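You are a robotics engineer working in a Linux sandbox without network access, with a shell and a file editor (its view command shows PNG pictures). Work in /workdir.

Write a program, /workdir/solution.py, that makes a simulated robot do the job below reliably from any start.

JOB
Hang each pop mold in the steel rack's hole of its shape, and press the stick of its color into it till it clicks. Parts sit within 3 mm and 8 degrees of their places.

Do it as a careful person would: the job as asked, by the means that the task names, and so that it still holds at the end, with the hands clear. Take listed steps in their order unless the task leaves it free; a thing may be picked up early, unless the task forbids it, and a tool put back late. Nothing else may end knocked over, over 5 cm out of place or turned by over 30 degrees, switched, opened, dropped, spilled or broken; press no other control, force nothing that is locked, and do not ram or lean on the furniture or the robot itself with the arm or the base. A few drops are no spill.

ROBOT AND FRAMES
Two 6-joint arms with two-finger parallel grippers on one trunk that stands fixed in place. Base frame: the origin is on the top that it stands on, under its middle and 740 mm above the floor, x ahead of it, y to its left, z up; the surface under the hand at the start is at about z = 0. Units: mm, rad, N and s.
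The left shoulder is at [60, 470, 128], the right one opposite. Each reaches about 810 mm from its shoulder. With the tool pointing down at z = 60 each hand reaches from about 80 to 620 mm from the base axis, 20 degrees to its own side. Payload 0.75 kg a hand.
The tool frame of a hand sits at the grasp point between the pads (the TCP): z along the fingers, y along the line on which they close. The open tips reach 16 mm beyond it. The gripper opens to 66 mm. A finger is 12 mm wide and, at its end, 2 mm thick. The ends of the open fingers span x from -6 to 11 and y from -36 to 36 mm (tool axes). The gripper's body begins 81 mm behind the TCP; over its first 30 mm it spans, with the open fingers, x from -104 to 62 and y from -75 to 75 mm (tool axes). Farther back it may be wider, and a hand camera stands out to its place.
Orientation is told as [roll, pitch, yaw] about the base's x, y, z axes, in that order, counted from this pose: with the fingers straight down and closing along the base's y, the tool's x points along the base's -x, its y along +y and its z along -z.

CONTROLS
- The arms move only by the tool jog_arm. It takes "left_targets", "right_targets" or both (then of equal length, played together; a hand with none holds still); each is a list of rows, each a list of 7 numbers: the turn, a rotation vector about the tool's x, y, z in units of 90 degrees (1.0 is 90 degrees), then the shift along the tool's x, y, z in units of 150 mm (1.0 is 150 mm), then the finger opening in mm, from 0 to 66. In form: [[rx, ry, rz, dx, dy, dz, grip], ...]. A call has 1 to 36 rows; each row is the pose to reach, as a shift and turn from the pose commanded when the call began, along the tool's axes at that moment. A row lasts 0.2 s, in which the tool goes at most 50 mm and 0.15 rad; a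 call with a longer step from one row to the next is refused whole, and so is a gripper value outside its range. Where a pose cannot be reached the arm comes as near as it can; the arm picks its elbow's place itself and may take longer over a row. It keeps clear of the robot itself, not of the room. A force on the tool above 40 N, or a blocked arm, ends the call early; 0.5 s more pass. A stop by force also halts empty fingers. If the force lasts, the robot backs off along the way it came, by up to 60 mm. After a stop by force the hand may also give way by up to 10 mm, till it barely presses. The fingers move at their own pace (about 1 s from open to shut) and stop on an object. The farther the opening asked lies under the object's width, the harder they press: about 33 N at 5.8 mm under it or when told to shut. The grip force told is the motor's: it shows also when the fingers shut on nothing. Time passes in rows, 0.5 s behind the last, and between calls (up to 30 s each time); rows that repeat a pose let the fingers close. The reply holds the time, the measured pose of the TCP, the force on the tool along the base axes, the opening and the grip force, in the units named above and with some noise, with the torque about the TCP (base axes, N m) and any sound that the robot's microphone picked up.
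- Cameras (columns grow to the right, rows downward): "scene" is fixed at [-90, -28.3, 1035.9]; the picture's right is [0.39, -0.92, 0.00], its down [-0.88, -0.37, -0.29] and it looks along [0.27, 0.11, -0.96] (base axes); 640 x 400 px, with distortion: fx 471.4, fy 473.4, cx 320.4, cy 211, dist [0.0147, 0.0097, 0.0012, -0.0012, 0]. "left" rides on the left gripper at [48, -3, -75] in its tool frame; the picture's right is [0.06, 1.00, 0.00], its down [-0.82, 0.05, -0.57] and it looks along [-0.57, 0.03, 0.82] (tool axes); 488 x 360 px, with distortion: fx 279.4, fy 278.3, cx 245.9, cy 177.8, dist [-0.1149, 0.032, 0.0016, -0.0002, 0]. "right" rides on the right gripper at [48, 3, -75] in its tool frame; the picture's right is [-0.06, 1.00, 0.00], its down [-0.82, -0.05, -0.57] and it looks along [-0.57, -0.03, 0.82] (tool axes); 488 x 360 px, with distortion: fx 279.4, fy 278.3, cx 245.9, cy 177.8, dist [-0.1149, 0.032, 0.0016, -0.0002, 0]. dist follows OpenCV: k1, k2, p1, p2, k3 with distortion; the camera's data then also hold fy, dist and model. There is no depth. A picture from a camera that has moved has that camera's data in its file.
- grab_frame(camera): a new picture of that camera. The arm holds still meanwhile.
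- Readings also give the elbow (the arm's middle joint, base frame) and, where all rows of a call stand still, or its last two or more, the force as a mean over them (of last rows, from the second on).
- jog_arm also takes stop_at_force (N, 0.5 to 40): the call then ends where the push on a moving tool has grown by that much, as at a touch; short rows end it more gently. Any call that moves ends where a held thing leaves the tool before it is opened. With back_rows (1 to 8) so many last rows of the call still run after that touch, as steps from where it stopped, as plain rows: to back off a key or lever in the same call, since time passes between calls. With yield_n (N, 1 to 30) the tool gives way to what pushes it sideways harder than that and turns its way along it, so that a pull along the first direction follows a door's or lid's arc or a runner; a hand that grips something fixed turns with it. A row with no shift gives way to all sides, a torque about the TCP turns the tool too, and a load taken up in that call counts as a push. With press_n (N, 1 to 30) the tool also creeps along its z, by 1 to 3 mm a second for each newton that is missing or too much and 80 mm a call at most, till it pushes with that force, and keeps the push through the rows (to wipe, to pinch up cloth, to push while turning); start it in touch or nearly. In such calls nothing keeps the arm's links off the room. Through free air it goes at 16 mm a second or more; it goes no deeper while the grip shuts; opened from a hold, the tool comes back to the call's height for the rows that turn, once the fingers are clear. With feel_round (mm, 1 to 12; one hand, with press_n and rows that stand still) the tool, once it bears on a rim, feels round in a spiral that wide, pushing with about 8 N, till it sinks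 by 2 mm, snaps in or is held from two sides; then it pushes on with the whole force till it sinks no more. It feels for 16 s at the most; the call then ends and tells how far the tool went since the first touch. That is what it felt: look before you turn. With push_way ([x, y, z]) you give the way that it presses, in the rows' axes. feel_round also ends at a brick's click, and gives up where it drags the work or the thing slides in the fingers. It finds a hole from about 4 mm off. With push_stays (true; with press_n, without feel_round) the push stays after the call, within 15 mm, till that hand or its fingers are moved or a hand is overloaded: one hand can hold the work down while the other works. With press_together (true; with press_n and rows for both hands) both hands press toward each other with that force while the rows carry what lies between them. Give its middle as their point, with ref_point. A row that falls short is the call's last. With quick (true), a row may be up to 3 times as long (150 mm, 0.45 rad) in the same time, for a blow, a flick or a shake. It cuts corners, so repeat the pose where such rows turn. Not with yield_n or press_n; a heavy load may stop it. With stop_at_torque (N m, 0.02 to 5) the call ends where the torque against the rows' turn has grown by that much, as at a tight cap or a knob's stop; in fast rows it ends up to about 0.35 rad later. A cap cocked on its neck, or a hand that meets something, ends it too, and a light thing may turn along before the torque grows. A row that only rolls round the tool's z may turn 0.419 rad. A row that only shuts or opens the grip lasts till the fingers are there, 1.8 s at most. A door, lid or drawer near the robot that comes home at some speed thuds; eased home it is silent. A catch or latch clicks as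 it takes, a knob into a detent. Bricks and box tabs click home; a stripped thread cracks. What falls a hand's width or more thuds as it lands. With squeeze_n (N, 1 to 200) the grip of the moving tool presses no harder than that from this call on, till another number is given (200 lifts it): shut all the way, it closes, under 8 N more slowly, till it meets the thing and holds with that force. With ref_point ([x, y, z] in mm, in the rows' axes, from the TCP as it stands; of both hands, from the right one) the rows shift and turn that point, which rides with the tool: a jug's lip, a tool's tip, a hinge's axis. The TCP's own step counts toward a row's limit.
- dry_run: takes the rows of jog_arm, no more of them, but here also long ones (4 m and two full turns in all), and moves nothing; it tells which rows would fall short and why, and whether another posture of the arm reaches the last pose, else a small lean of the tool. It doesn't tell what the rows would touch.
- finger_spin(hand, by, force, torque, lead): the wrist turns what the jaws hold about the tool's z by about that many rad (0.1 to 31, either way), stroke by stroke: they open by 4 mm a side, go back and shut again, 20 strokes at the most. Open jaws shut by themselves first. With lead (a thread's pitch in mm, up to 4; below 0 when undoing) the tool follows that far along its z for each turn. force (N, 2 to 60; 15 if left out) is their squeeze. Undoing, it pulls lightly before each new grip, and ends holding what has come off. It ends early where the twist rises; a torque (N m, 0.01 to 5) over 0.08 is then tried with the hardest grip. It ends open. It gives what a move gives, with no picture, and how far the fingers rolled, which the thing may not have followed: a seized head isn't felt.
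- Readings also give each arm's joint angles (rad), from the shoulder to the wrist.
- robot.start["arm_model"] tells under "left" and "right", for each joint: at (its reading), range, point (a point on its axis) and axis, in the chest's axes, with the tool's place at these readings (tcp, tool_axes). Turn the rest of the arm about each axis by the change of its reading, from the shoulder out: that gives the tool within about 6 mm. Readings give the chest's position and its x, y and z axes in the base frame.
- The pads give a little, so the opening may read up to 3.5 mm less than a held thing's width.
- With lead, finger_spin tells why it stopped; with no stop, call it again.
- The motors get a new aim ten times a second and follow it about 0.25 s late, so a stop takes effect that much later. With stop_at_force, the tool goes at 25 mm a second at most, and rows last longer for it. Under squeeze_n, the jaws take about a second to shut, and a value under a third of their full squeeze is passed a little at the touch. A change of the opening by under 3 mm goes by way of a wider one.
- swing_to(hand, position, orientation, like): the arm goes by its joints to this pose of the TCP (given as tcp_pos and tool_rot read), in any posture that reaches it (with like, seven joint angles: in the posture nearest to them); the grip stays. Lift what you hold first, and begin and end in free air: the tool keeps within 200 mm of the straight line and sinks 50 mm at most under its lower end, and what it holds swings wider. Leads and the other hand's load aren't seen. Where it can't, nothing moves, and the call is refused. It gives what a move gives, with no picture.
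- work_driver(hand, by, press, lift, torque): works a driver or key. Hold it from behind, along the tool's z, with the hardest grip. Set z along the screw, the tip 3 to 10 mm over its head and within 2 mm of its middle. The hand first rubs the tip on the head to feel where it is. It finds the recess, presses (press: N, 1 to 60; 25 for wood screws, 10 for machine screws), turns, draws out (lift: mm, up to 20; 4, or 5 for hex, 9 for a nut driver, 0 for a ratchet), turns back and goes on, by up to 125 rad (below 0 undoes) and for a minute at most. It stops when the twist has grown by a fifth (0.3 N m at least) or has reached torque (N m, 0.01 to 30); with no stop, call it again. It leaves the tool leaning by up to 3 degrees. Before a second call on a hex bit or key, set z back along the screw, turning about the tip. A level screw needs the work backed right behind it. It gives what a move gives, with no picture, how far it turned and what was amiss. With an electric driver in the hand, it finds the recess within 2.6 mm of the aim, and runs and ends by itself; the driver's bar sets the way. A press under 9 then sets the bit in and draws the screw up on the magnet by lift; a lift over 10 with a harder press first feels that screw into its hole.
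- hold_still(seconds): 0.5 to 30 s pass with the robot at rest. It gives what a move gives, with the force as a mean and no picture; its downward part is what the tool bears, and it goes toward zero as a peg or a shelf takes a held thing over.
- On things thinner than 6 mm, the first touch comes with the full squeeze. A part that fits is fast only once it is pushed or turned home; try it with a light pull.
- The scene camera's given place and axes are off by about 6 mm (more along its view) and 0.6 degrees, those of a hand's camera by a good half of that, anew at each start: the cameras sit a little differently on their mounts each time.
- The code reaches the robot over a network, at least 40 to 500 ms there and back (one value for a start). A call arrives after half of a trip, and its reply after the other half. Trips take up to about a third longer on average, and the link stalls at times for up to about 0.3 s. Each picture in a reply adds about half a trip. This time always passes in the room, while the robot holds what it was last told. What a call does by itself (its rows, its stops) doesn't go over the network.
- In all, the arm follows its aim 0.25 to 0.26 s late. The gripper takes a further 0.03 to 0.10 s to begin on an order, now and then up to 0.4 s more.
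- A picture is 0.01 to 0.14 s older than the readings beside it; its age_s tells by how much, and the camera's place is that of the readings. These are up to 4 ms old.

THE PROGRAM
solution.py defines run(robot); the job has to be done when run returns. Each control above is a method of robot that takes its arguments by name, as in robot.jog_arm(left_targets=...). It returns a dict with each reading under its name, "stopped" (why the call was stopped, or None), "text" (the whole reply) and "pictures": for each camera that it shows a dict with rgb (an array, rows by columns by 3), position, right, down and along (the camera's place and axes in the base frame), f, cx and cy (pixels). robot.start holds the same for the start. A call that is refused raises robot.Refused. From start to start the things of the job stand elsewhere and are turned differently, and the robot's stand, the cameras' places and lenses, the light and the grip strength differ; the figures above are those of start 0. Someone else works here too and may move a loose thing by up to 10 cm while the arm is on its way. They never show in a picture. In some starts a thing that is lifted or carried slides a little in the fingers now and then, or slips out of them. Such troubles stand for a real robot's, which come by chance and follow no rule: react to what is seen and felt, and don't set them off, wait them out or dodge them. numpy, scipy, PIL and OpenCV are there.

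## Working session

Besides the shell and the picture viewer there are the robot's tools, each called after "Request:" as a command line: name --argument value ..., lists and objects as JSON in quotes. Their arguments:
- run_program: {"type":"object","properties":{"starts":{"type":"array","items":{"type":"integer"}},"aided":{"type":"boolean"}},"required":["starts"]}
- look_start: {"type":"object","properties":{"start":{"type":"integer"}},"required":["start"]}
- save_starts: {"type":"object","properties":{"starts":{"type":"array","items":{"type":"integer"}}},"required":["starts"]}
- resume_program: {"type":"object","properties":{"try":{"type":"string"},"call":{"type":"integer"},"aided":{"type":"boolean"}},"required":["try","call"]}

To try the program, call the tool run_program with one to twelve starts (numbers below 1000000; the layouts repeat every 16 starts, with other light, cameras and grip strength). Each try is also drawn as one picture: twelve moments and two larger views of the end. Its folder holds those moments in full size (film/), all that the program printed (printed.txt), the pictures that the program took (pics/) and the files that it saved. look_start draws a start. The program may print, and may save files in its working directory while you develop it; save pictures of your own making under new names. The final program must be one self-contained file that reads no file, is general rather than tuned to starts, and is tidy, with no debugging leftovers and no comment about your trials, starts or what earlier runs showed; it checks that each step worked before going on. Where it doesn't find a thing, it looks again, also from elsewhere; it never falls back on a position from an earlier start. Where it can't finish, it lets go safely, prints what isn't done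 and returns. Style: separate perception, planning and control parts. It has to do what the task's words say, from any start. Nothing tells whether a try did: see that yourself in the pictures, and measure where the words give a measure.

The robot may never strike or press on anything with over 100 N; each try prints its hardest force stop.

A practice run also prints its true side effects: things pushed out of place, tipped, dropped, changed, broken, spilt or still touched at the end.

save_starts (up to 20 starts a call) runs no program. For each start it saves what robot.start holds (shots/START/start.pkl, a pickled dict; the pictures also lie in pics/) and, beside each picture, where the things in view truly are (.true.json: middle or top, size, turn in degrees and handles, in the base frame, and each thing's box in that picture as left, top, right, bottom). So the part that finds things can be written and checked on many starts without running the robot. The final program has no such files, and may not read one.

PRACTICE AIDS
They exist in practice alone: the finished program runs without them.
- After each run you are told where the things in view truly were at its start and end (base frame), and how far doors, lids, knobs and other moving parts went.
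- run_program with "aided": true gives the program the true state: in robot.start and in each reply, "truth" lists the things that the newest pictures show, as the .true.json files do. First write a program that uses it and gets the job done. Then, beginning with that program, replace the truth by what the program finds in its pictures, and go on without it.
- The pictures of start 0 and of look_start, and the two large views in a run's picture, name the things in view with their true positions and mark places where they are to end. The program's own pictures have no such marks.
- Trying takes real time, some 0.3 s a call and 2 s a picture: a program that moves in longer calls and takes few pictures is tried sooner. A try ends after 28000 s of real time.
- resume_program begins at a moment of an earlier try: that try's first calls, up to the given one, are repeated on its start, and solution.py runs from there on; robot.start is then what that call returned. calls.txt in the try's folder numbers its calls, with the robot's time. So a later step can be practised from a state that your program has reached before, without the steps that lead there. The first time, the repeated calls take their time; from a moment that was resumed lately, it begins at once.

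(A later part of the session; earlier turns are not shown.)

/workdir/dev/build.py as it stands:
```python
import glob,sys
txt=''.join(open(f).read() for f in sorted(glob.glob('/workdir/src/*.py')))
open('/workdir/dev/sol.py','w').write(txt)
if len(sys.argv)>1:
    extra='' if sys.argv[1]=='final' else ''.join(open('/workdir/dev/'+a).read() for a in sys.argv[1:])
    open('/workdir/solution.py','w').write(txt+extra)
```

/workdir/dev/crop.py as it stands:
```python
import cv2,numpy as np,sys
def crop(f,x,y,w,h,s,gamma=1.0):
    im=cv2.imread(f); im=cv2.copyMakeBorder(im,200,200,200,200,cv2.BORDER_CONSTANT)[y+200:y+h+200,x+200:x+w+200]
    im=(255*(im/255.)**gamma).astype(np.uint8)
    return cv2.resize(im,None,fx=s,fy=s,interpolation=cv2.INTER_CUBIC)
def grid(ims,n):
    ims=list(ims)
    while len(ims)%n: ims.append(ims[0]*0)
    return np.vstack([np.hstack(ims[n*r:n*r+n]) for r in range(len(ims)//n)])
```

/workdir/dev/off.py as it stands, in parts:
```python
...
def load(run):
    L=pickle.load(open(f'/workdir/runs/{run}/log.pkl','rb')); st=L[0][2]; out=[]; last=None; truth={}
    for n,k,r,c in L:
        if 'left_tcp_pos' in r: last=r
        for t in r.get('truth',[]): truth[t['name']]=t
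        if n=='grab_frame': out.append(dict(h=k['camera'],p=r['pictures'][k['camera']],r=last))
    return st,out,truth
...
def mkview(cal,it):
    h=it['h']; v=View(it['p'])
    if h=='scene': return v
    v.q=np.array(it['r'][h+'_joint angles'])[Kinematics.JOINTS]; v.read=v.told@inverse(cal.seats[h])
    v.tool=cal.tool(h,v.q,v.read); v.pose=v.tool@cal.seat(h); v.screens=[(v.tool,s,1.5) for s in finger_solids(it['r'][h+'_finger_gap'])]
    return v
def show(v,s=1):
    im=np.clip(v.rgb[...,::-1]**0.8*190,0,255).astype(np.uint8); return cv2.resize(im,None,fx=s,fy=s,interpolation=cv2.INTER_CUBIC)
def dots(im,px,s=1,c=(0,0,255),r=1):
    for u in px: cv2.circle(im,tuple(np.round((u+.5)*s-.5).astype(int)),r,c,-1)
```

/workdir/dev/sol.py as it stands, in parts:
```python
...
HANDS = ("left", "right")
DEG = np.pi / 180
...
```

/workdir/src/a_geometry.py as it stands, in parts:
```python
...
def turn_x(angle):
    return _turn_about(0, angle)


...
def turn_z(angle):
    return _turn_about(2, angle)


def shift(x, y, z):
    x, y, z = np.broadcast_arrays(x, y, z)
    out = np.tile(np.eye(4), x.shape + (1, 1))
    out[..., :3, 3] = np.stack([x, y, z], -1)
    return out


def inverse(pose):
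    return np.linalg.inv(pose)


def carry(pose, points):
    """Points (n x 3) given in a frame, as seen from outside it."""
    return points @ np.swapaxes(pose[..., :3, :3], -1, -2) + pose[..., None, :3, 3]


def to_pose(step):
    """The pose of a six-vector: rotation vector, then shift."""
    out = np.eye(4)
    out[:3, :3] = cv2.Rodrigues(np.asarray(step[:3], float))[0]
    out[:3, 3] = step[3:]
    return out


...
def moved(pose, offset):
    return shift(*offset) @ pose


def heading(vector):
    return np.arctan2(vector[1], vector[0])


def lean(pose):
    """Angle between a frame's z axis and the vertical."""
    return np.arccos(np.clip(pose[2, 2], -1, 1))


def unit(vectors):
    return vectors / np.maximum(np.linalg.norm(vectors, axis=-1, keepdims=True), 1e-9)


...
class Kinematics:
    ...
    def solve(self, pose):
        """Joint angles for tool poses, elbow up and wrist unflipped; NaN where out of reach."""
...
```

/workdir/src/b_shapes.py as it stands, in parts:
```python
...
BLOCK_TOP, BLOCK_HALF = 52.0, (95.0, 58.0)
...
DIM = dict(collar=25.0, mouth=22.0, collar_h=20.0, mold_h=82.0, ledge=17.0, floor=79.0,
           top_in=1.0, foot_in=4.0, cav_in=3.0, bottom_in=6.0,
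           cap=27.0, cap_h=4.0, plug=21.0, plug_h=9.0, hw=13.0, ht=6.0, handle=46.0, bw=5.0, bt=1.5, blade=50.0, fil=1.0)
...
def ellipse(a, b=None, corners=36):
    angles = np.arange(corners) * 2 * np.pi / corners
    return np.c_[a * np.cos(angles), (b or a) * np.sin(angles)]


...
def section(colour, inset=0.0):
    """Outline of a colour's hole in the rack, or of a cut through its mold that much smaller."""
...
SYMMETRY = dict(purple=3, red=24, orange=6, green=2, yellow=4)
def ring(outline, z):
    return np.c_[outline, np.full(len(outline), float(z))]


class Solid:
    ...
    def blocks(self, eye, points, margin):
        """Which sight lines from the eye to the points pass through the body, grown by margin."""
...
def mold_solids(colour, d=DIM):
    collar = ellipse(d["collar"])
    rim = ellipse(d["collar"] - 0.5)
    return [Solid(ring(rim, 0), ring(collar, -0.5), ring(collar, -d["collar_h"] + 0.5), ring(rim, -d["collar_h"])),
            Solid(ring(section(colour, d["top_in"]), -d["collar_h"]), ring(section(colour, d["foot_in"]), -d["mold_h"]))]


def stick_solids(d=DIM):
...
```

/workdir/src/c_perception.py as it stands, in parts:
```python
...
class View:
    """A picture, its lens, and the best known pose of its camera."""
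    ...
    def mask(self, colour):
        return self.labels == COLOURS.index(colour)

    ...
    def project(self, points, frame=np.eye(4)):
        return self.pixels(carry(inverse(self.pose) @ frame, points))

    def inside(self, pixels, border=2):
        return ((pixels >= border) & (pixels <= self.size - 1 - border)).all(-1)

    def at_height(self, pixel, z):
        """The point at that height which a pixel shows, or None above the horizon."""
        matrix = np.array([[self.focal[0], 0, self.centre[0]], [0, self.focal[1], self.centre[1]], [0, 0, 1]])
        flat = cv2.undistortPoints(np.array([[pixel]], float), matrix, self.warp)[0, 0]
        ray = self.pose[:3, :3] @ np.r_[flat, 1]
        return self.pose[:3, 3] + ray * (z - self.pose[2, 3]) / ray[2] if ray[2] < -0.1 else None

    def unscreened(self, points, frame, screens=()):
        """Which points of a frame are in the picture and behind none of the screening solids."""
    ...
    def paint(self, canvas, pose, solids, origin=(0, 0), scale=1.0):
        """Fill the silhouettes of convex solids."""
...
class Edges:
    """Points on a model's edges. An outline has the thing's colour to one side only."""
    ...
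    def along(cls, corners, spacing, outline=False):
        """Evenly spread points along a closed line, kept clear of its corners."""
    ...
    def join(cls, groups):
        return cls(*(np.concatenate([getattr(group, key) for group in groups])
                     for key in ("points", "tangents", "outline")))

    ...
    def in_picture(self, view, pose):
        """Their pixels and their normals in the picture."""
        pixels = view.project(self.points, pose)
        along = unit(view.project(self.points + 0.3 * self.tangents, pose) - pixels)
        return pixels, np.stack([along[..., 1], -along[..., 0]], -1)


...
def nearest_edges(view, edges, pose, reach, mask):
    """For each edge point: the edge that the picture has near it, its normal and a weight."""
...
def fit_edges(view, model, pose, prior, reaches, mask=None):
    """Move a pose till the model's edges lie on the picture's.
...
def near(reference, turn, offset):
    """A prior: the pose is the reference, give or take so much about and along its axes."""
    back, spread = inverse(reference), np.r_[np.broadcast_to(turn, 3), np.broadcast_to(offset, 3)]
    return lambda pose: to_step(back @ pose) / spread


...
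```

```bash
cd /workdir && cat dev/e5.py; cat lsttruth.py; python3 lsttruth.py 0 7 12; python3 - <<'E'
import sys; sys.path.insert(0,'dev')
from off import *
st,its,truth=load('007_start7')
print(len(its),[i['h'][0] for i in its])
for k,t in truth.items(): print(t)
E
```

```text
def run(robot):
    b=Bot(robot); rng=np.random.default_rng(2)
    for h in SH: b.cmd[h][:3,:3]=R0
    park={h:down(260,-480*SG[h],300) for h in SH}
    try:
        for h in SH: b.move(h,park[h])
        things={t['name']:t for t in robot.start['truth']+b.pic('scene')['truth']}
        rack=things['steel mold rack']; lf=things.get('ice pop leaflet',{'centre':[560,0,0]})
        for h in SH:
            X=inv(tool(robot.start,h))@campose(robot.start['pictures'][h])
            jobs=[(rack,7)]+[(t,4) for n,t in things.items() if n.endswith(('mold','stick')) and ((t['centre'][1]>0)==(h=='left'))]
            for t,N in jobs:
                n=0; c=np.array(t['centre']); c[2]=72 if t is rack else 75 if t['name'].endswith('mold') and t['tilt']<10 else c[2]
                for tries in range(1500):
                    if t is rack: T=down(0,0,0,rack['yaw']+90+180*rng.integers(2)+rng.normal()*35,rng.uniform(-15,40),rng.normal()*15); d=rng.uniform(170,260)
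                    else: T=down(0,0,0,rng.uniform(-180,180),[20,0,-25,rng.uniform(-30,30)][n],rng.normal()*5); d=rng.uniform(130,190)+tries/20
                    ray=(T@X)[:3,:3]@np.array([0,-0.33,1]); ray/=np.linalg.norm(ray)
                    T[:3,3]=c-ray*d-(T@X)[:3,3]
                    w=T[:3,3]-150*T[:3,2]; xm=lf['centre'][0]-150
                    if T[2,3]<125 or np.hypot(*w[:2])<170 or np.hypot(*T[:2,3])<120 or w[0]>xm or T[0,3]>xm or w[1]>560 or not pathok(h,b.cmd[h],T): continue
                    b.move(h,T,hold=2); b.pic(h); n+=1
                    if n>=N: break
            if pathok(h,b.cmd[h],park[h]): b.move(h,park[h])
            else: b.call('swing_to',hand=h,position=list(park[h][:3,3]),orientation=[0,0,0])
    finally:
        b.save()
import json,sys,pickle,glob
for s in sys.argv[1:]:
    T={}
    for c in ['scene','left','right']:
        for t in json.load(open(f'shots/{s}/pics/000_{c}.true.json'))['things']: T[t['name']]=t
    d=pickle.load(open(f'shots/{s}/start.pkl','rb'))
    print('==',s,'shoulders',d['arm_model']['left']['point'][1],d['arm_model']['right']['point'][1],d['chest position'],'cam',d['pictures']['scene']['position'],d['pictures']['scene']['f'])
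    for n,t in sorted(T.items(),key=lambda kv:kv[0].split()[-1]):
        ex={k:v for k,v in t.items() if k not in('name','centre','size','yaw','tilt','foot_top_z','box')}
        print(f"  {n[:16]:16s}",[int(x) for x in t['centre']],int(t['yaw']),t['tilt'], ex if ex else '', end=';')
    print()
== 0 shoulders [60.0, 470.0, 0.0] [60.0, -470.0, 0.0] [0.1, 0.0, 127.9] cam [ -90.   -28.3 1035.9] 471.4
  drying block     [245, -255, 26] -90 0 ;  ice pop leaflet  [549, 77, 133] -88 0 ;  red pop mold     [129, 326, 41] -3 0 ;  yellow pop mold  [392, 152, 41] 146 0 ;  green pop mold   [394, 310, 41] -98 0 ;  purple pop mold  [228, 348, 41] -17 0 ;  orange pop mold  [227, 449, 41] -73 0 ;  steel mold rack  [196, 82, 36] 65 0 ;  red pop stick    [283, 20, 27] -70 116 ;  yellow pop stick [16, -225, 27] -41 116 ;  green pop stick  [424, -165, 27] -8 111 ;  purple pop stick [140, -215, 27] -55 116 ;  orange pop stick [356, -143, 27] -137 116 ;
== 7 shoulders [60.0, 470.0, 0.0] [60.0, -470.0, 0.0] [-0.1, 0.2, 128.1] cam [-117.5 -210.8 1131.6] 460.0
  drying block     [195, -205, 26] -90 0 ;  ice pop leaflet  [590, 44, 133] -92 0 ;  red pop mold     [348, 154, 41] -117 0 ;  yellow pop mold  [42, 204, 41] 104 0 ;  green pop mold   [197, 461, 41] -169 0 ;  purple pop mold  [362, 257, 41] -34 0 ;  orange pop mold  [341, 393, 41] 164 0 ;  steel mold rack  [196, 172, 36] -88 0 ;  red pop stick    [151, -307, 56] 35 3 ;  yellow pop stick [382, 52, 27] 22 115 ;  green pop stick  [407, 120, 23] -39 63 ;  purple pop stick [24, -274, 27] 136 116 ;  orange pop stick [332, -349, 27] 1 116 ;
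== 12 shoulders [60.0, 470.0, 0.0] [60.0, -470.0, 0.0] [-0.1, -0.1, 128.0] cam [ -18.9   51.4 1170.4] 518.6
  drying block     [136, -254, 26] -101 0 ;  ice pop leaflet  [617, 90, 133] -81 0 ;  red pop mold     [176, 307, 41] -46 0 ;  yellow pop mold  [263, 173, 41] 47 0 ;  green pop mold   [306, 471, 41] 125 0 ;  purple pop mold  [317, 256, 41] -93 0 ;  orange pop mold  [207, 382, 21] -96 82 ;  steel mold rack  [291, 55, 36] 179 0 ;  red pop stick    [65, -273, 56] -25 3 ;  yellow pop stick [343, -146, 27] 42 116 ;  green pop stick  [44, -121, 27] -57 116 ;  purple pop stick [386, -270, 27] 76 109 ;  orange pop stick [373, -201, 27] -55 116 ;
55 ['s', 'l', 'l', 'l', 'l', 'l', 'l', 'l', 'l', 'l', 'l', 'l', 'l', 'l', 'l', 'l', 'l', 'l', 'l', 'l', 'l', 'l', 'l', 'l', 'l', 'l', 'l', 'l', 'l', 'l', 'l', 'l', 'l', 'l', 'l', 'l', 'r', 'r', 'r', 'r', 'r', 'r', 'r', 'r', 'r', 'r', 'r', 'r', 'r', 'r', 'r', 'r', 'r', 'r', 'r']
{'name': 'steel mold rack', 'centre': [196.0, 172.0, 36.0], 'size': [340.0, 100.0, 72.0], 'yaw': -88.0, 'tilt': 0, 'foot_top_z': [0.0, 72.0]}
{'name': 'red pop mold', 'centre': [348.0, 154.0, 41.0], 'size': [50.0, 50.0, 82.0], 'yaw': -117.0, 'tilt': 0, 'foot_top_z': [0.0, 82.0]}
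{'name': 'yellow pop mold', 'centre': [42.0, 204.0, 41.0], 'size': [50.0, 50.0, 82.0], 'yaw': 104.0, 'tilt': 0, 'foot_top_z': [0.0, 82.0]}
{'name': 'green pop mold', 'centre': [197.0, 461.0, 41.0], 'size': [50.0, 50.0, 82.0], 'yaw': -169.0, 'tilt': 0, 'foot_top_z': [0.0, 82.0]}
{'name': 'purple pop mold', 'centre': [362.0, 257.0, 41.0], 'size': [50.0, 50.0, 82.0], 'yaw': -34.0, 'tilt': 0, 'foot_top_z': [0.0, 82.0]}
{'name': 'orange pop mold', 'centre': [341.0, 393.0, 41.0], 'size': [50.0, 50.0, 82.0], 'yaw': 164.0, 'tilt': 0, 'foot_top_z': [0.0, 82.0]}
{'name': 'red pop stick', 'centre': [151.0, -307.0, 56.0], 'size': [54.0, 54.0, 96.0], 'yaw': 35.0, 'tilt': 3, 'foot_top_z': [7.0, 106.0]}
{'name': 'yellow pop stick', 'centre': [382.0, 52.0, 27.0], 'size': [54.0, 54.0, 96.0], 'yaw': 22.0, 'tilt': 115, 'foot_top_z': [-20.0, 74.0]}
{'name': 'green pop stick', 'centre': [407.0, 120.0, 23.0], 'size': [54.0, 54.0, 96.0], 'yaw': -39.0, 'tilt': 63, 'foot_top_z': [-26.0, 72.0]}
{'name': 'purple pop stick', 'centre': [24.0, -274.0, 27.0], 'size': [54.0, 54.0, 96.0], 'yaw': 136.0, 'tilt': 116, 'foot_top_z': [-19.0, 72.0]}
{'name': 'orange pop stick', 'centre': [332.0, -349.0, 27.0], 'size': [54.0, 54.0, 96.0], 'yaw': 1.0, 'tilt': 116, 'foot_top_z': [-19.0, 72.0]}
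{'name': 'ice pop leaflet', 'centre': [590.0, 44.0, 133.0], 'size': [420.0, 193.0, 265.0], 'yaw': -92.0, 'tilt': 0, 'foot_top_z': [0.0, 265.0]}
{'name': 'drying block', 'centre': [195.0, -205.0, 26.0], 'size': [190.0, 116.0, 52.0], 'yaw': -90.0, 'tilt': 0, 'foot_top_z': [0.0, 52.0]}
{'name': 'pop bag carton', 'centre': [620.0, 590.0, 85.0], 'size': [120.0, 70.0, 170.0], 'yaw': -97.0, 'tilt': 0, 'foot_top_z': [0.0, 170.0]}
```

View /workdir/start0/pics/000_scene.png

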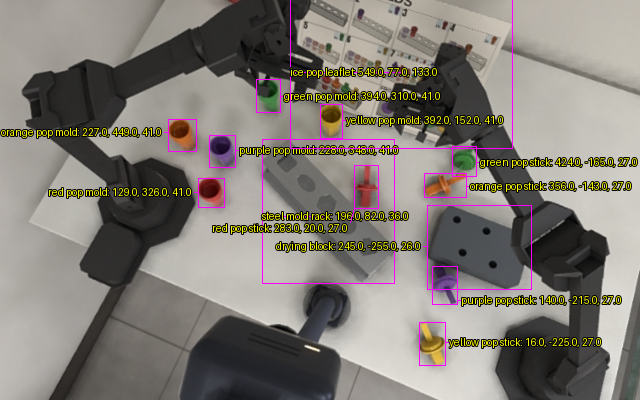

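```bash
cd /workdir && python3 dev/build.py && cat > dev/p1.py <<'E'
from off import *
run=sys.argv[1]; kind=sys.argv[2]
st,its,truth=load(run); cal=pickle.load(open(f'/workdir/dev/cal_{run}.pkl','rb'))
ims=[]
for h in HANDS:
    L=[i for i in its if i['h']==h][7:]
    names=[n for n,t in truth.items() if n.endswith(('mold','stick')) and ((t['centre'][1]>0)==(h=='left'))]
    for k,it in enumerate(L):
        n=names[k//4]
        if not n.endswith(kind): continue
        v=mkview(cal,it); c=np.array(truth[n]['centre']); 
        if kind=='mold' and truth[n]['tilt']<10: c[2]=65
        u=v.project(c[None])[0].astype(int)
        im=cv2.copyMakeBorder(show(v),200,200,200,200,0)[u[1]+200-80:u[1]+200+80,u[0]+200-80:u[0]+200+80]
        ims.append(cv2.resize(im,None,fx=1.8,fy=1.8,interpolation=cv2.INTER_CUBIC))
cv2.imwrite('/workdir/view/a.png',grid(ims,4))
E
cd dev && python3 p1.py 007_start7 mold && cp ../view/a.png ../view/b.png && python3 p1.py 007_start7 stick
```

```text
(no output)
```

View /workdir/view/b.png

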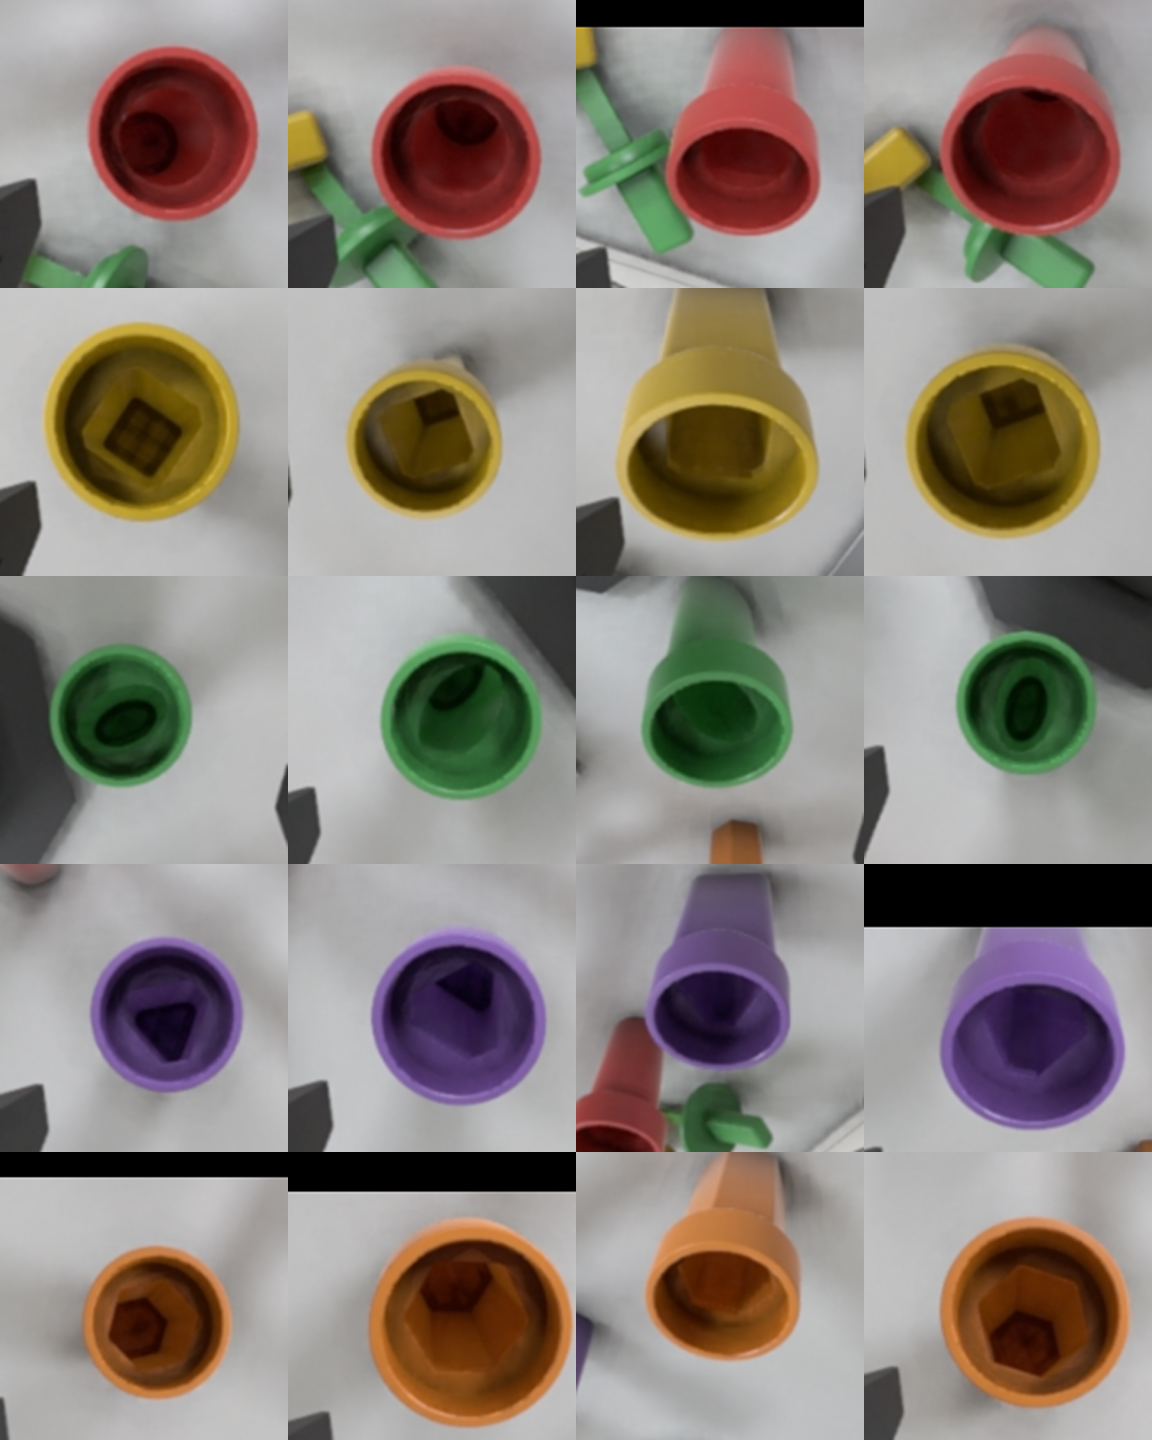

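View /workdir/view/a.png

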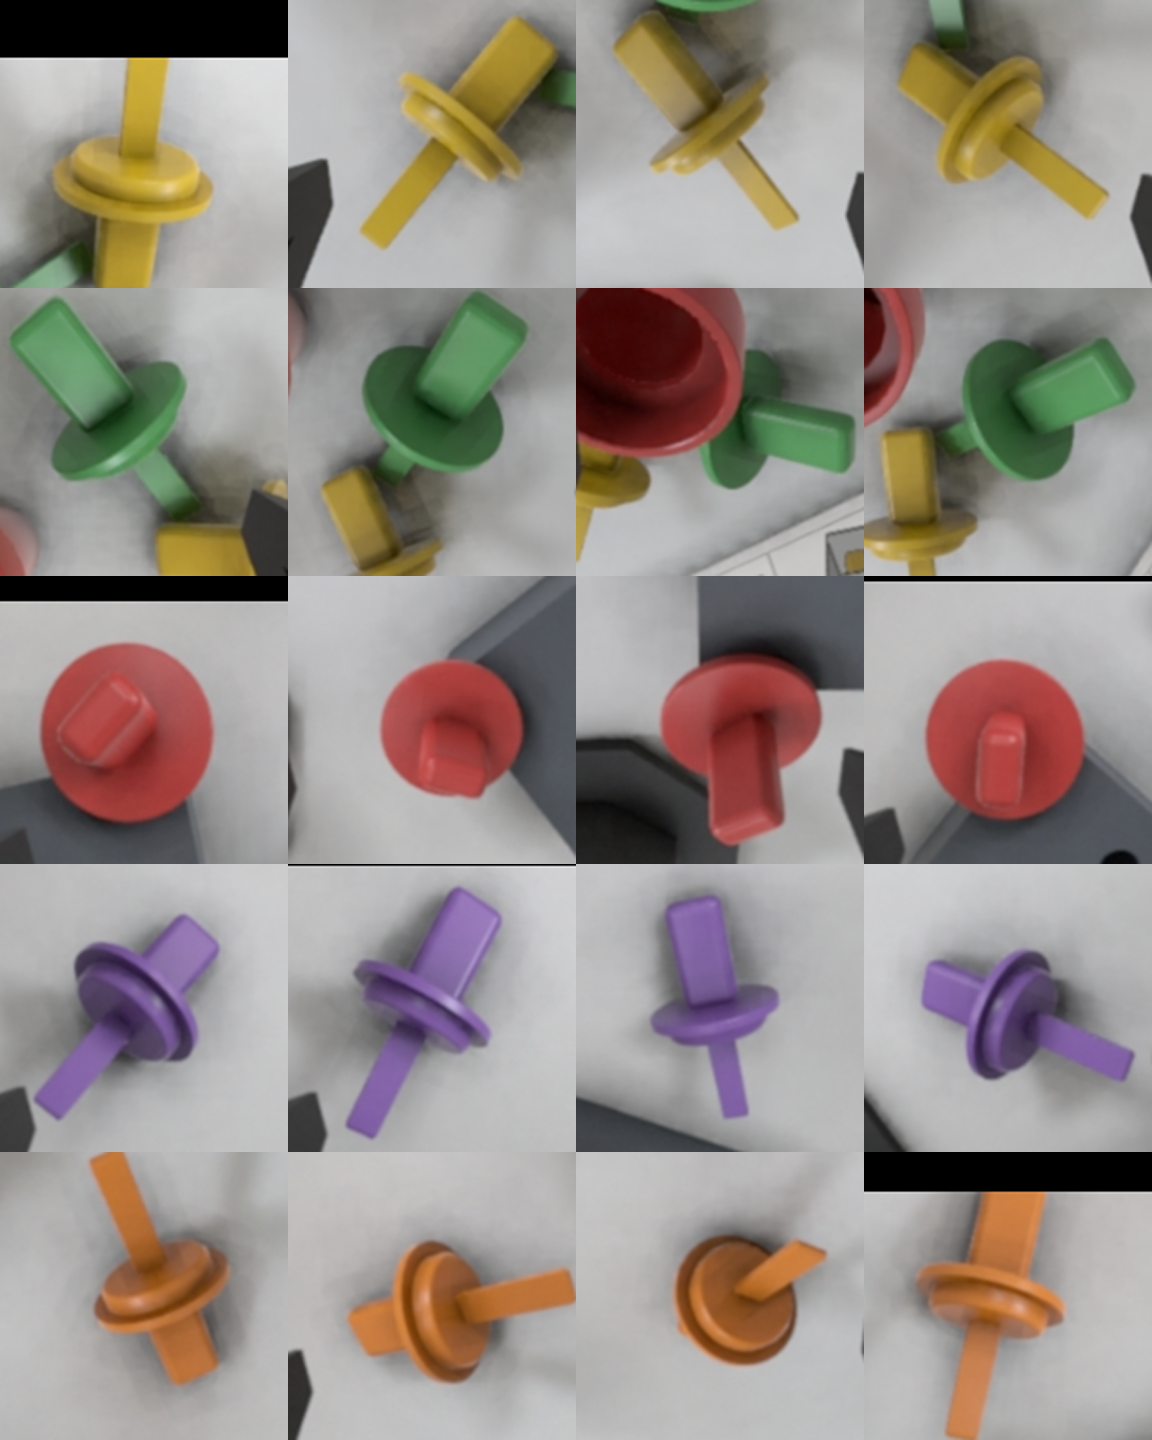

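```bash
cd /workdir && cat > src/e_parts.py <<'E'


# =====================================================================================
# Perception: molds and sticks
# =====================================================================================

def part_edges(view, part, pose, spacing):
    """The edges of a part that the camera would see: its contours and, for a mold, its inside."""
    eye = (inverse(pose) @ view.pose)[:3, 3]
    groups = []
    for solid in part.solids:
        local = carry(inverse(view.pose) @ pose, solid.corners)
        flat = local[:, :2] / np.maximum(local[:, 2:], 1.0)
        hull = cv2.convexHull(flat.astype(np.float32), returnPoints=False)[:, 0]
        edges = Edges.along(solid.corners[hull], spacing, outline=True)
        shown = np.ones(len(edges), bool)
        for rest in part.solids:
            if rest is not solid and len(edges):
                shown &= ~rest.blocks(eye, edges.points, 0.3)
                edges.outline &= ~rest.blocks(eye, eye + 4 * (edges.points - eye), 0.0)
        groups.append(edges[shown])
    if eye[2] > 0:
        for depth, line in enumerate(part.openings):
            edges = Edges.along(line, spacing)
            for nearer in part.openings[:depth]:
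                share = (nearer[0, 2] - eye[2]) / (edges.points[:, 2] - eye[2])
                edges = edges[within(nearer, eye + share[:, None] * (edges.points - eye), 0.8)]
            groups.append(edges)
    return Edges.join(groups)


def within(outline, points, margin):
    """Which points lie inside a convex, anticlockwise outline by more than the margin."""
    sides = unit(np.roll(outline, -1, 0) - outline)
    offsets = points[:, None] - outline
    return (sides[:, 0] * offsets[..., 1] - sides[:, 1] * offsets[..., 0] > margin).all(1)


def fit_part(view, part, pose, prior, reaches, screens=()):
    spacing = max(2.0, 3 * np.linalg.norm(pose[:3, 3] - view.pose[:3, 3]) / view.focal[0])

    def model(trial):
        edges = part_edges(view, part, trial, spacing)
        return edges[view.unscreened(edges.points, trial, screens)]
    return fit_edges(view, model, pose, prior, reaches, view.mask(part.colour).astype(np.float32))


def silhouette_guesses(view, part, heights=(0.0,), around=None, keep=4):
    """Resting poses whose silhouette best covers a patch of the part's colour, with their scores."""
    own = view.mask(part.colour)
    hidden = np.zeros(own.shape, np.uint8)
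    for pose, solid, _ in view.screens:
        view.paint(hidden, pose, [solid])
    worth = np.where(own, 1.0, np.where(view.labels == View.NEUTRAL, -1.0, -0.4) * (hidden == 0)).astype(np.float32)
    _, patches, stats, middles = cv2.connectedComponentsWithStats(own.astype(np.uint8))
    guesses = []
    for index in range(1, len(stats)):
        spot = view.at_height(middles[index], 40.0)
        if spot is None or (around is not None and np.linalg.norm(spot[:2] - around[0][:2]) > around[1]):
            continue
        per_mm = view.focal[0] / np.linalg.norm(spot - view.pose[:3, 3])
        if not 400 < stats[index, cv2.CC_STAT_AREA] / per_mm ** 2 < 20000:
            continue
        scale = min(1.5, 0.55 / per_mm)
        origin = middles[index] - 55 / scale * view.focal[0] / view.focal[0] * 1.0 - 30 / scale
        size, margin = 170, 30
        matrix = np.array([[scale, 0, (0.5 - origin[0]) * scale - 0.5], [0, scale, (0.5 - origin[1]) * scale - 0.5]])
        window = cv2.warpAffine(cv2.GaussianBlur(worth, (0, 0), 0.4 / scale), matrix, (size, size))
        area = stats[index, cv2.CC_STAT_AREA] * scale ** 2
        for rest, height in itertools.product(part.rests, heights):
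            middle = carry(rest, part.middle[None])[0]
            spot = view.at_height(middles[index], middle[2] + height)
            if spot is None:
                continue
            pose = moved(rest, spot - middle)
            stencil = view.paint(np.zeros((size - 2 * margin,) * 2, np.uint8), pose, part.solids,
                                 origin + margin / scale, scale).astype(np.float32)
            _, score, _, corner = cv2.minMaxLoc(cv2.matchTemplate(window, stencil, cv2.TM_CCORR))
            found = view.at_height(middles[index] + (np.array(corner) - margin) / scale, spot[2])
            if found is not None:
                covered = stencil.sum()
                guesses.append((score / max(covered, min(area, 1.6 * covered), 1), moved(pose, found - spot)))
    best = []
    for score, pose in sorted(guesses, key=lambda guess: -guess[0]):
        if len(best) < keep and all(not alike(pose, kept, 20, 25 * DEG) for _, kept in best):
            best.append((score, pose))
    return best


def alike(a, b, distance, angle):
    """Whether two poses of a part have about the same place and axis."""
    return np.linalg.norm(a[:3, 3] - b[:3, 3]) < distance and a[:3, 2] @ b[:3, 2] > np.cos(angle)
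E
python3 - <<'E'
s=open('/workdir/src/b_shapes.py').read()
s+='''

class Part:
    """A mold or a stick: its shape, and the ways in which it can rest on a level top."""

    def __init__(self, kind, colour, d=DIM):
        self.kind, self.colour, self.name = kind, colour, f"{colour} {kind}"
        headings = turn_z(np.arange(24) * 15 * DEG)
        if kind == "mold":
            self.solids, self.symmetry = mold_solids(colour, d), SYMMETRY[colour]
            self.openings = [ring(ellipse(d["mouth"]), 0), ring(section(colour, d["cav_in"]), -d["ledge"]),
                             ring(section(colour, d["bottom_in"]), -d["floor"])]
            self.middle = np.array([0, 0, -35.0])
            rests = [np.eye(4), turn_x(np.pi), *(headings @ turn_x(82 * DEG))]
        else:
            self.solids, self.symmetry, self.openings = stick_solids(d), 2, []
            self.middle = np.array([0, 0, 3.0])
            rests = [*(headings @ turn_x(116 * DEG)), *(headings @ turn_x(63 * DEG))]
        self.corners = np.vstack([solid.corners for solid in self.solids])
        self.rests = [moved(rest, (0, 0, -carry(rest, self.corners)[:, 2].min())) for rest in rests]
        if kind == "stick":
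            self.rests += list(headings[:12:3] @ shift(0, 0, BLOCK_TOP + d["plug_h"]))
'''
open('/workdir/src/b_shapes.py','w').write(s)
E
python3 dev/build.py && cat > dev/p2.py <<'E'
from off import *
def partviews(run):
    st,its,truth=load(run); cal=pickle.load(open(f'/workdir/dev/cal_{run}.pkl','rb')); out=[]
    for h in HANDS:
        L=[i for i in its if i['h']==h][7:]
        names=[n for n,t in truth.items() if n.endswith(('mold','stick')) and ((t['centre'][1]>0)==(h=='left'))]
        for k,it in enumerate(L):
            v=mkview(cal,it); n=names[k//4]; out.append((n,truth[n],v))
    return out
def overlay(v,part,pose,s=1.8,w=80):
    e=part_edges(v,part,pose,2.0); e=e[v.unscreened(e.points,pose)]
    im=show(v,s); px=v.project(e.points,pose); dots(im,px[e.outline],s,(255,255,255),0); dots(im,px[~e.outline],s,(255,255,0),0)
    u=(np.clip(v.project(part.middle[None]*0.5,pose)[0],0,v.size)*s).astype(int); w=int(w*s)
    return cv2.copyMakeBorder(im,w,w,w,w,0)[u[1]:u[1]+2*w,u[0]:u[0]+2*w].copy()
if __name__=='__main__':
    run,kind=sys.argv[1:3]; ims=[]
    for n,t,v in partviews(run):
        if not n.endswith(kind): continue
        part=Part(kind,n.split()[0]); t0=time.time()
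        g=silhouette_guesses(v,part,around=(t['centre'],100)); t1=time.time()
        fits=[fit_part(v,part,p,near(p,10*DEG,20),(8,6,4,3,2,2)) for s,p in g]
        if not fits: print(n,'none'); continue
        f=max(fits,key=lambda f:f.support)
        print(n,np.array([s for s,p in g]),np.array([x.quality for x in fits]),f.pose[:3,3],round(lean(f.pose)/DEG,1),t['centre'],t['tilt'],round(t1-t0,2),round(time.time()-t1,2))
        ims.append(overlay(v,part,f.pose))
    cv2.imwrite('/workdir/view/a.png',grid(ims,4))
E
cd dev && python3 p2.py 007_start7 stick
```

```text
yellow pop stick [0.65 0.54 0.46 0.44] [0.4  0.29 0.18 0.24] [381.07  62.4   15.75] 115.6 [382.0, 52.0, 27.0] 115 0.07 0.12
yellow pop stick [0.65 0.39 0.35 0.33] [0.35 0.26 0.15 0.12] [383.27  59.93  16.88] 114.7 [382.0, 52.0, 27.0] 115 0.07 0.12
yellow pop stick [0.5  0.41 0.4  0.4 ] [0.4  0.15 0.26 0.13] [381.04  58.43  20.47] 121.2 [382.0, 52.0, 27.0] 115 0.07 0.12
yellow pop stick [0.7  0.54 0.48 0.48] [0.41 0.23 0.2  0.14] [381.1   61.19  17.28] 115.6 [382.0, 52.0, 27.0] 115 0.07 0.11
green pop stick [0.54 0.53 0.44 0.37] [0.36 0.43 0.2  0.21] [407.28 131.77  14.66] 60.5 [407.0, 120.0, 23.0] 63 0.07 0.12
green pop stick [0.68 0.62 0.59 0.51] [0.29 0.53 0.26 0.24] [407.56 128.73  17.89] 61.8 [407.0, 120.0, 23.0] 63 0.07 0.12
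green pop stick [0.33 0.29 0.28 0.28] [0.4  0.23 0.13 0.09] [408.46 129.1   21.23] 63.2 [407.0, 120.0, 23.0] 63 0.07 0.12
green pop stick [0.67 0.63 0.59 0.53] [0.38 0.48 0.3  0.23] [408.47 127.44  15.77] 62.5 [407.0, 120.0, 23.0] 63 0.07 0.12
red pop stick [0.88 0.69 0.67 0.66] [0.72 0.25 0.24 0.22] [ 157.28 -303.79   57.39] 0.5 [151.0, -307.0, 56.0] 3 0.07 0.12
red pop stick [0.85 0.74 0.72 0.72] [0.72 0.36 0.39 0.22] [ 157.67 -303.76   57.36] 1.1 [151.0, -307.0, 56.0] 3 0.07 0.11
red pop stick [0.87 0.63 0.63 0.62] [0.56 0.36 0.35 0.34] [ 156.91 -304.86   58.24] 1.6 [151.0, -307.0, 56.0] 3 0.07 0.11
red pop stick [0.89 0.72 0.71 0.7 ] [0.73 0.3  0.26 0.27] [ 157.12 -303.68   58.49] 0.0 [151.0, -307.0, 56.0] 3 0.06 0.11
purple pop stick [0.63 0.44 0.43 0.43] [0.34 0.25 0.2  0.32] [  29.7  -274.18   12.51] 112.1 [24.0, -274.0, 27.0] 116 0.07 0.12
purple pop stick [0.45 0.24 0.21 0.2 ] [0.28 0.13 0.2  0.11] [  28.68 -272.09   21.92] 118.0 [24.0, -274.0, 27.0] 116 0.07 0.12
purple pop stick [0.42 0.27 0.23 0.23] [0.31 0.24 0.17 0.18] [  32.51 -270.57   17.95] 114.4 [24.0, -274.0, 27.0] 116 0.07 0.11
purple pop stick [0.59 0.43 0.42 0.41] [0.45 0.27 0.25 0.33] [  29.66 -276.22   15.84] 117.4 [24.0, -274.0, 27.0] 116 0.07 0.11
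orange pop stick [0.75 0.56 0.51 0.49] [0.4  0.3  0.18 0.25] [ 338.49 -345.04   25.69] 118.2 [332.0, -349.0, 27.0] 116 0.07 0.12
orange pop stick [0.75 0.55 0.55 0.54] [0.45 0.38 0.24 0.32] [ 339.15 -345.78   26.61] 118.3 [332.0, -349.0, 27.0] 116 0.07 0.11
orange pop stick [0.82 0.78 0.77 0.76] [0.66 0.36 0.34 0.34] [ 339.92 -346.95   25.71] 116.4 [332.0, -349.0, 27.0] 116 0.07 0.1
orange pop stick [0.71 0.49 0.47 0.45] [0.37 0.32 0.17 0.21] [ 337.69 -345.28   21.84] 113.8 [332.0, -349.0, 27.0] 116 0.06 0.1
```

View /workdir/view/a.png

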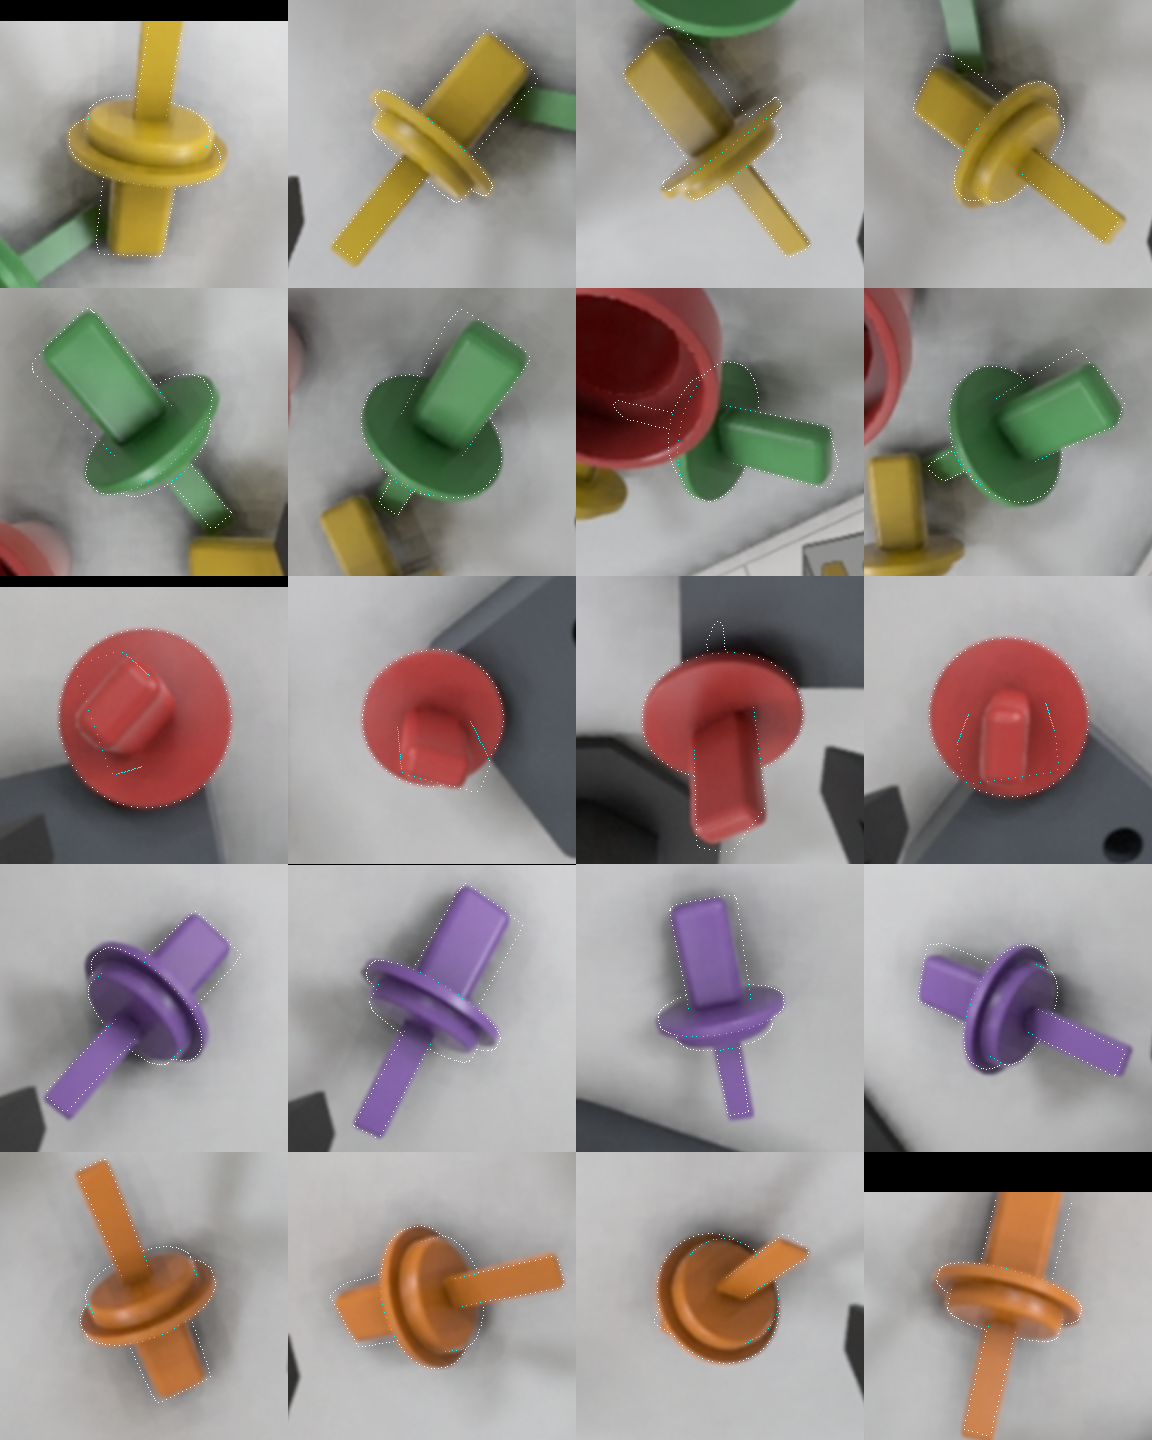

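```bash
cd /workdir/dev && cat > p3.py <<'E'
from p2 import *
from scipy.spatial import cKDTree
kind=sys.argv[1]; keys=sys.argv[2].split(','); D=dict(DIM); D.update(eval(sys.argv[3]) if len(sys.argv)>3 else {})
only=sys.argv[4] if len(sys.argv)>4 else ''
S=[]
for run in ['007_start7','007_start12','007_start9']:
    for n,t,v in partviews(run):
        if not n.endswith(kind) or (kind=='stick' and t['tilt']<10) or not n.startswith(only): continue
        part=Part(kind,n.split()[0],D)
        g=silhouette_guesses(v,part,around=(t['centre'],100))
        if kind=='mold': g=[(s,p@turn_z(a)) for s,p in g[:1] for a in np.arange(6)/6*2*np.pi/part.symmetry]
        fits=[fit_part(v,part,p,near(p,10*DEG,20),(8,6,4,3,2,2)) for s,p in g]
        if fits: S.append([n,t,v,max(fits,key=lambda f:f.support).pose])
for it,reach in enumerate([5,4,3,3,2,2,2]):
    H=np.eye(len(keys))*0.3; b=np.zeros(len(keys)); Q=[]
    parts={c:[Part(kind,c,D)]+[Part(kind,c,{**D,k:D[k]+0.3}) for k in keys] for c in COLOURS}
    for s in S:
        n,t,v,p=s; P=parts[n.split()[0]]
        f=fit_part(v,P[0],p,near(p,10*DEG,20),(reach+1,reach,reach)); p=s[3]=f.pose; Q.append(f.quality)
        if it>2 and f.quality<0.5: continue
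        e=part_edges(v,P[0],p,2.0); e=e[v.unscreened(e.points,p)]
        found,nr,w=nearest_edges(v,e,p,reach,v.mask(P[0].colour).astype(np.float32))
        px=v.project(e.points,p); r=((px-found)*nr).sum(1); w=w/(1+(r/(0.3*reach))**2)
        J=[]
        for q in P[1:]:
            e2=part_edges(v,q,p,0.5); p2,n2=e2.in_picture(v,p)
            d,i=cKDTree(np.c_[p2,n2*10]).query(np.c_[px,nr*10]); J.append(((p2[i]-px)*nr).sum(1)/0.3); w=w*(d<3)
        J=np.array(J).T
        K=np.array([((v.project(e.points,p@to_pose(d))-px)*nr).sum(1)/d.sum() for d in np.diag([1e-4]*3+[1e-2]*3)]).T
        sw=np.sqrt(w)[:,None]; A=np.c_[J,r]*sw; Kw=K*sw
        A=A-Kw@np.linalg.solve(Kw.T@Kw+np.diag([10]*3+[1e-3]*3),Kw.T@A)
        H+=A[:,:-1].T@A[:,:-1]; b+=A[:,:-1].T@A[:,-1]
    for k,d in zip(keys,np.linalg.solve(H,b)): D[k]-=np.clip(d,-2,2)
    print(np.median(Q).round(2),{k:round(float(D[k]),2) for k in keys})
z={}
for n,t,v,p in S: z.setdefault((n,t['tilt'],tuple(t['centre'])),[]).append(np.r_[carry(p,np.array([[0,0,-41 if kind=='mold' else D['handle']-48]]))[0],lean(p)/DEG,heading(p[:3,0])/DEG])
for k,a in z.items(): a=np.array(a); print(k,np.median(a,0),a.std(0),a[:,4].round())
cv2.imwrite('/workdir/view/a.png',grid([overlay(v,Part(kind,n.split()[0],D),p) for n,t,v,p in S[::max(1,len(S)//16)][:16]],4))
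E
python3 p3.py stick cap_h,plug,plug_h,hw,ht,handle,bw,bt,blade,fil "dict(hw=11,ht=7,bw=6,bt=2,handle=43,blade=53)"
```

```text
0.58 {'cap_h': 3.9, 'plug': 21.11, 'plug_h': 7.7, 'hw': 10.7, 'ht': 6.69, 'handle': 43.96, 'bw': 5.84, 'bt': 1.82, 'blade': 51.03, 'fil': 2.14}
0.67 {'cap_h': 3.87, 'plug': 21.26, 'plug_h': 6.85, 'hw': 10.65, 'ht': 6.54, 'handle': 44.89, 'bw': 5.8, 'bt': 1.67, 'blade': 50.3, 'fil': 2.38}
0.71 {'cap_h': 3.79, 'plug': 21.33, 'plug_h': 6.49, 'hw': 10.64, 'ht': 6.39, 'handle': 45.28, 'bw': 5.79, 'bt': 1.57, 'blade': 50.0, 'fil': 2.46}
0.72 {'cap_h': 3.8, 'plug': 21.38, 'plug_h': 6.3, 'hw': 10.65, 'ht': 6.33, 'handle': 45.48, 'bw': 5.8, 'bt': 1.5, 'blade': 49.87, 'fil': 2.5}
0.73 {'cap_h': 3.88, 'plug': 21.42, 'plug_h': 6.16, 'hw': 10.66, 'ht': 6.29, 'handle': 45.63, 'bw': 5.8, 'bt': 1.47, 'blade': 49.8, 'fil': 2.51}
0.73 {'cap_h': 3.92, 'plug': 21.45, 'plug_h': 6.1, 'hw': 10.67, 'ht': 6.26, 'handle': 45.7, 'bw': 5.82, 'bt': 1.42, 'blade': 49.79, 'fil': 2.51}
0.73 {'cap_h': 3.98, 'plug': 21.47, 'plug_h': 6.05, 'hw': 10.68, 'ht': 6.25, 'handle': 45.76, 'bw': 5.83, 'bt': 1.38, 'blade': 49.79, 'fil': 2.53}
('yellow pop stick', 115, (382.0, 52.0, 27.0)) [ 382.36   59.18   24.53  115.68 -156.68] [0.58 0.93 0.55 0.28 3.83] [-156. -165. -157. -156.]
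('green pop stick', 63, (407.0, 120.0, 23.0)) [406.86 127.61  20.39  62.8  143.32] [0.09 1.11 1.78 1.99 1.74] [146. 142. 144. 142.]
('purple pop stick', 116, (24.0, -274.0, 27.0)) [  30.54 -272.57   24.59  117.23  -43.59] [0.09 0.41 0.59 3.91 1.33] [-43. -43. -46. -44.]
('orange pop stick', 116, (332.0, -349.0, 27.0)) [ 338.59 -343.72   27.66  117.07    2.6 ] [0.58 0.81 0.44 0.17 3.17] [3. 2. 0. 9.]
('yellow pop stick', 116, (343.0, -146.0, 27.0)) [ 340.19 -147.     26.08  116.82   44.05] [0.44 1.34 1.04 0.32 2.75] [44. 42. 44. 49.]
('green pop stick', 116, (44.0, -121.0, 27.0)) [  40.68 -120.76   25.36  116.71  -57.46] [0.54 0.4  1.02 0.94 0.92] [-59. -56. -58. -57.]
('purple pop stick', 109, (386.0, -270.0, 27.0)) [ 388.07 -267.6    24.44   74.78  -38.35] [ 2.1   2.28  5.14 18.15 74.68] [-37. -40. 133. -41.]
('orange pop stick', 116, (373.0, -201.0, 27.0)) [ 370.35 -201.83   25.91  116.56  125.48] [0.39 0.31 0.46 0.09 1.14] [126. 123. 126. 125.]
('yellow pop stick', 116, (392.0, -317.0, 27.0)) [ 398.78 -316.49   27.37  117.28  173.44] [0.85 0.94 0.71 0.39 1.75] [173. 177. 174. 173.]
('green pop stick', 63, (203.0, -404.0, 23.0)) [ 209.36 -402.97   24.61   62.48  -34.02] [0.13 0.36 0.71 0.37 3.59] [-34. -31. -34. -41.]
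('purple pop stick', 116, (114.0, -254.0, 27.0)) [ 121.59 -253.58   26.6   116.88   85.23] [0.1  0.17 0.71 0.27 3.5 ] [87. 83. 92. 83.]
('orange pop stick', 116, (487.0, -177.0, 27.0)) [ 494.16 -177.14   27.15  117.55   92.16] [0.28 0.12 0.13 1.   1.64] [95. 92. 93. 91.]
```

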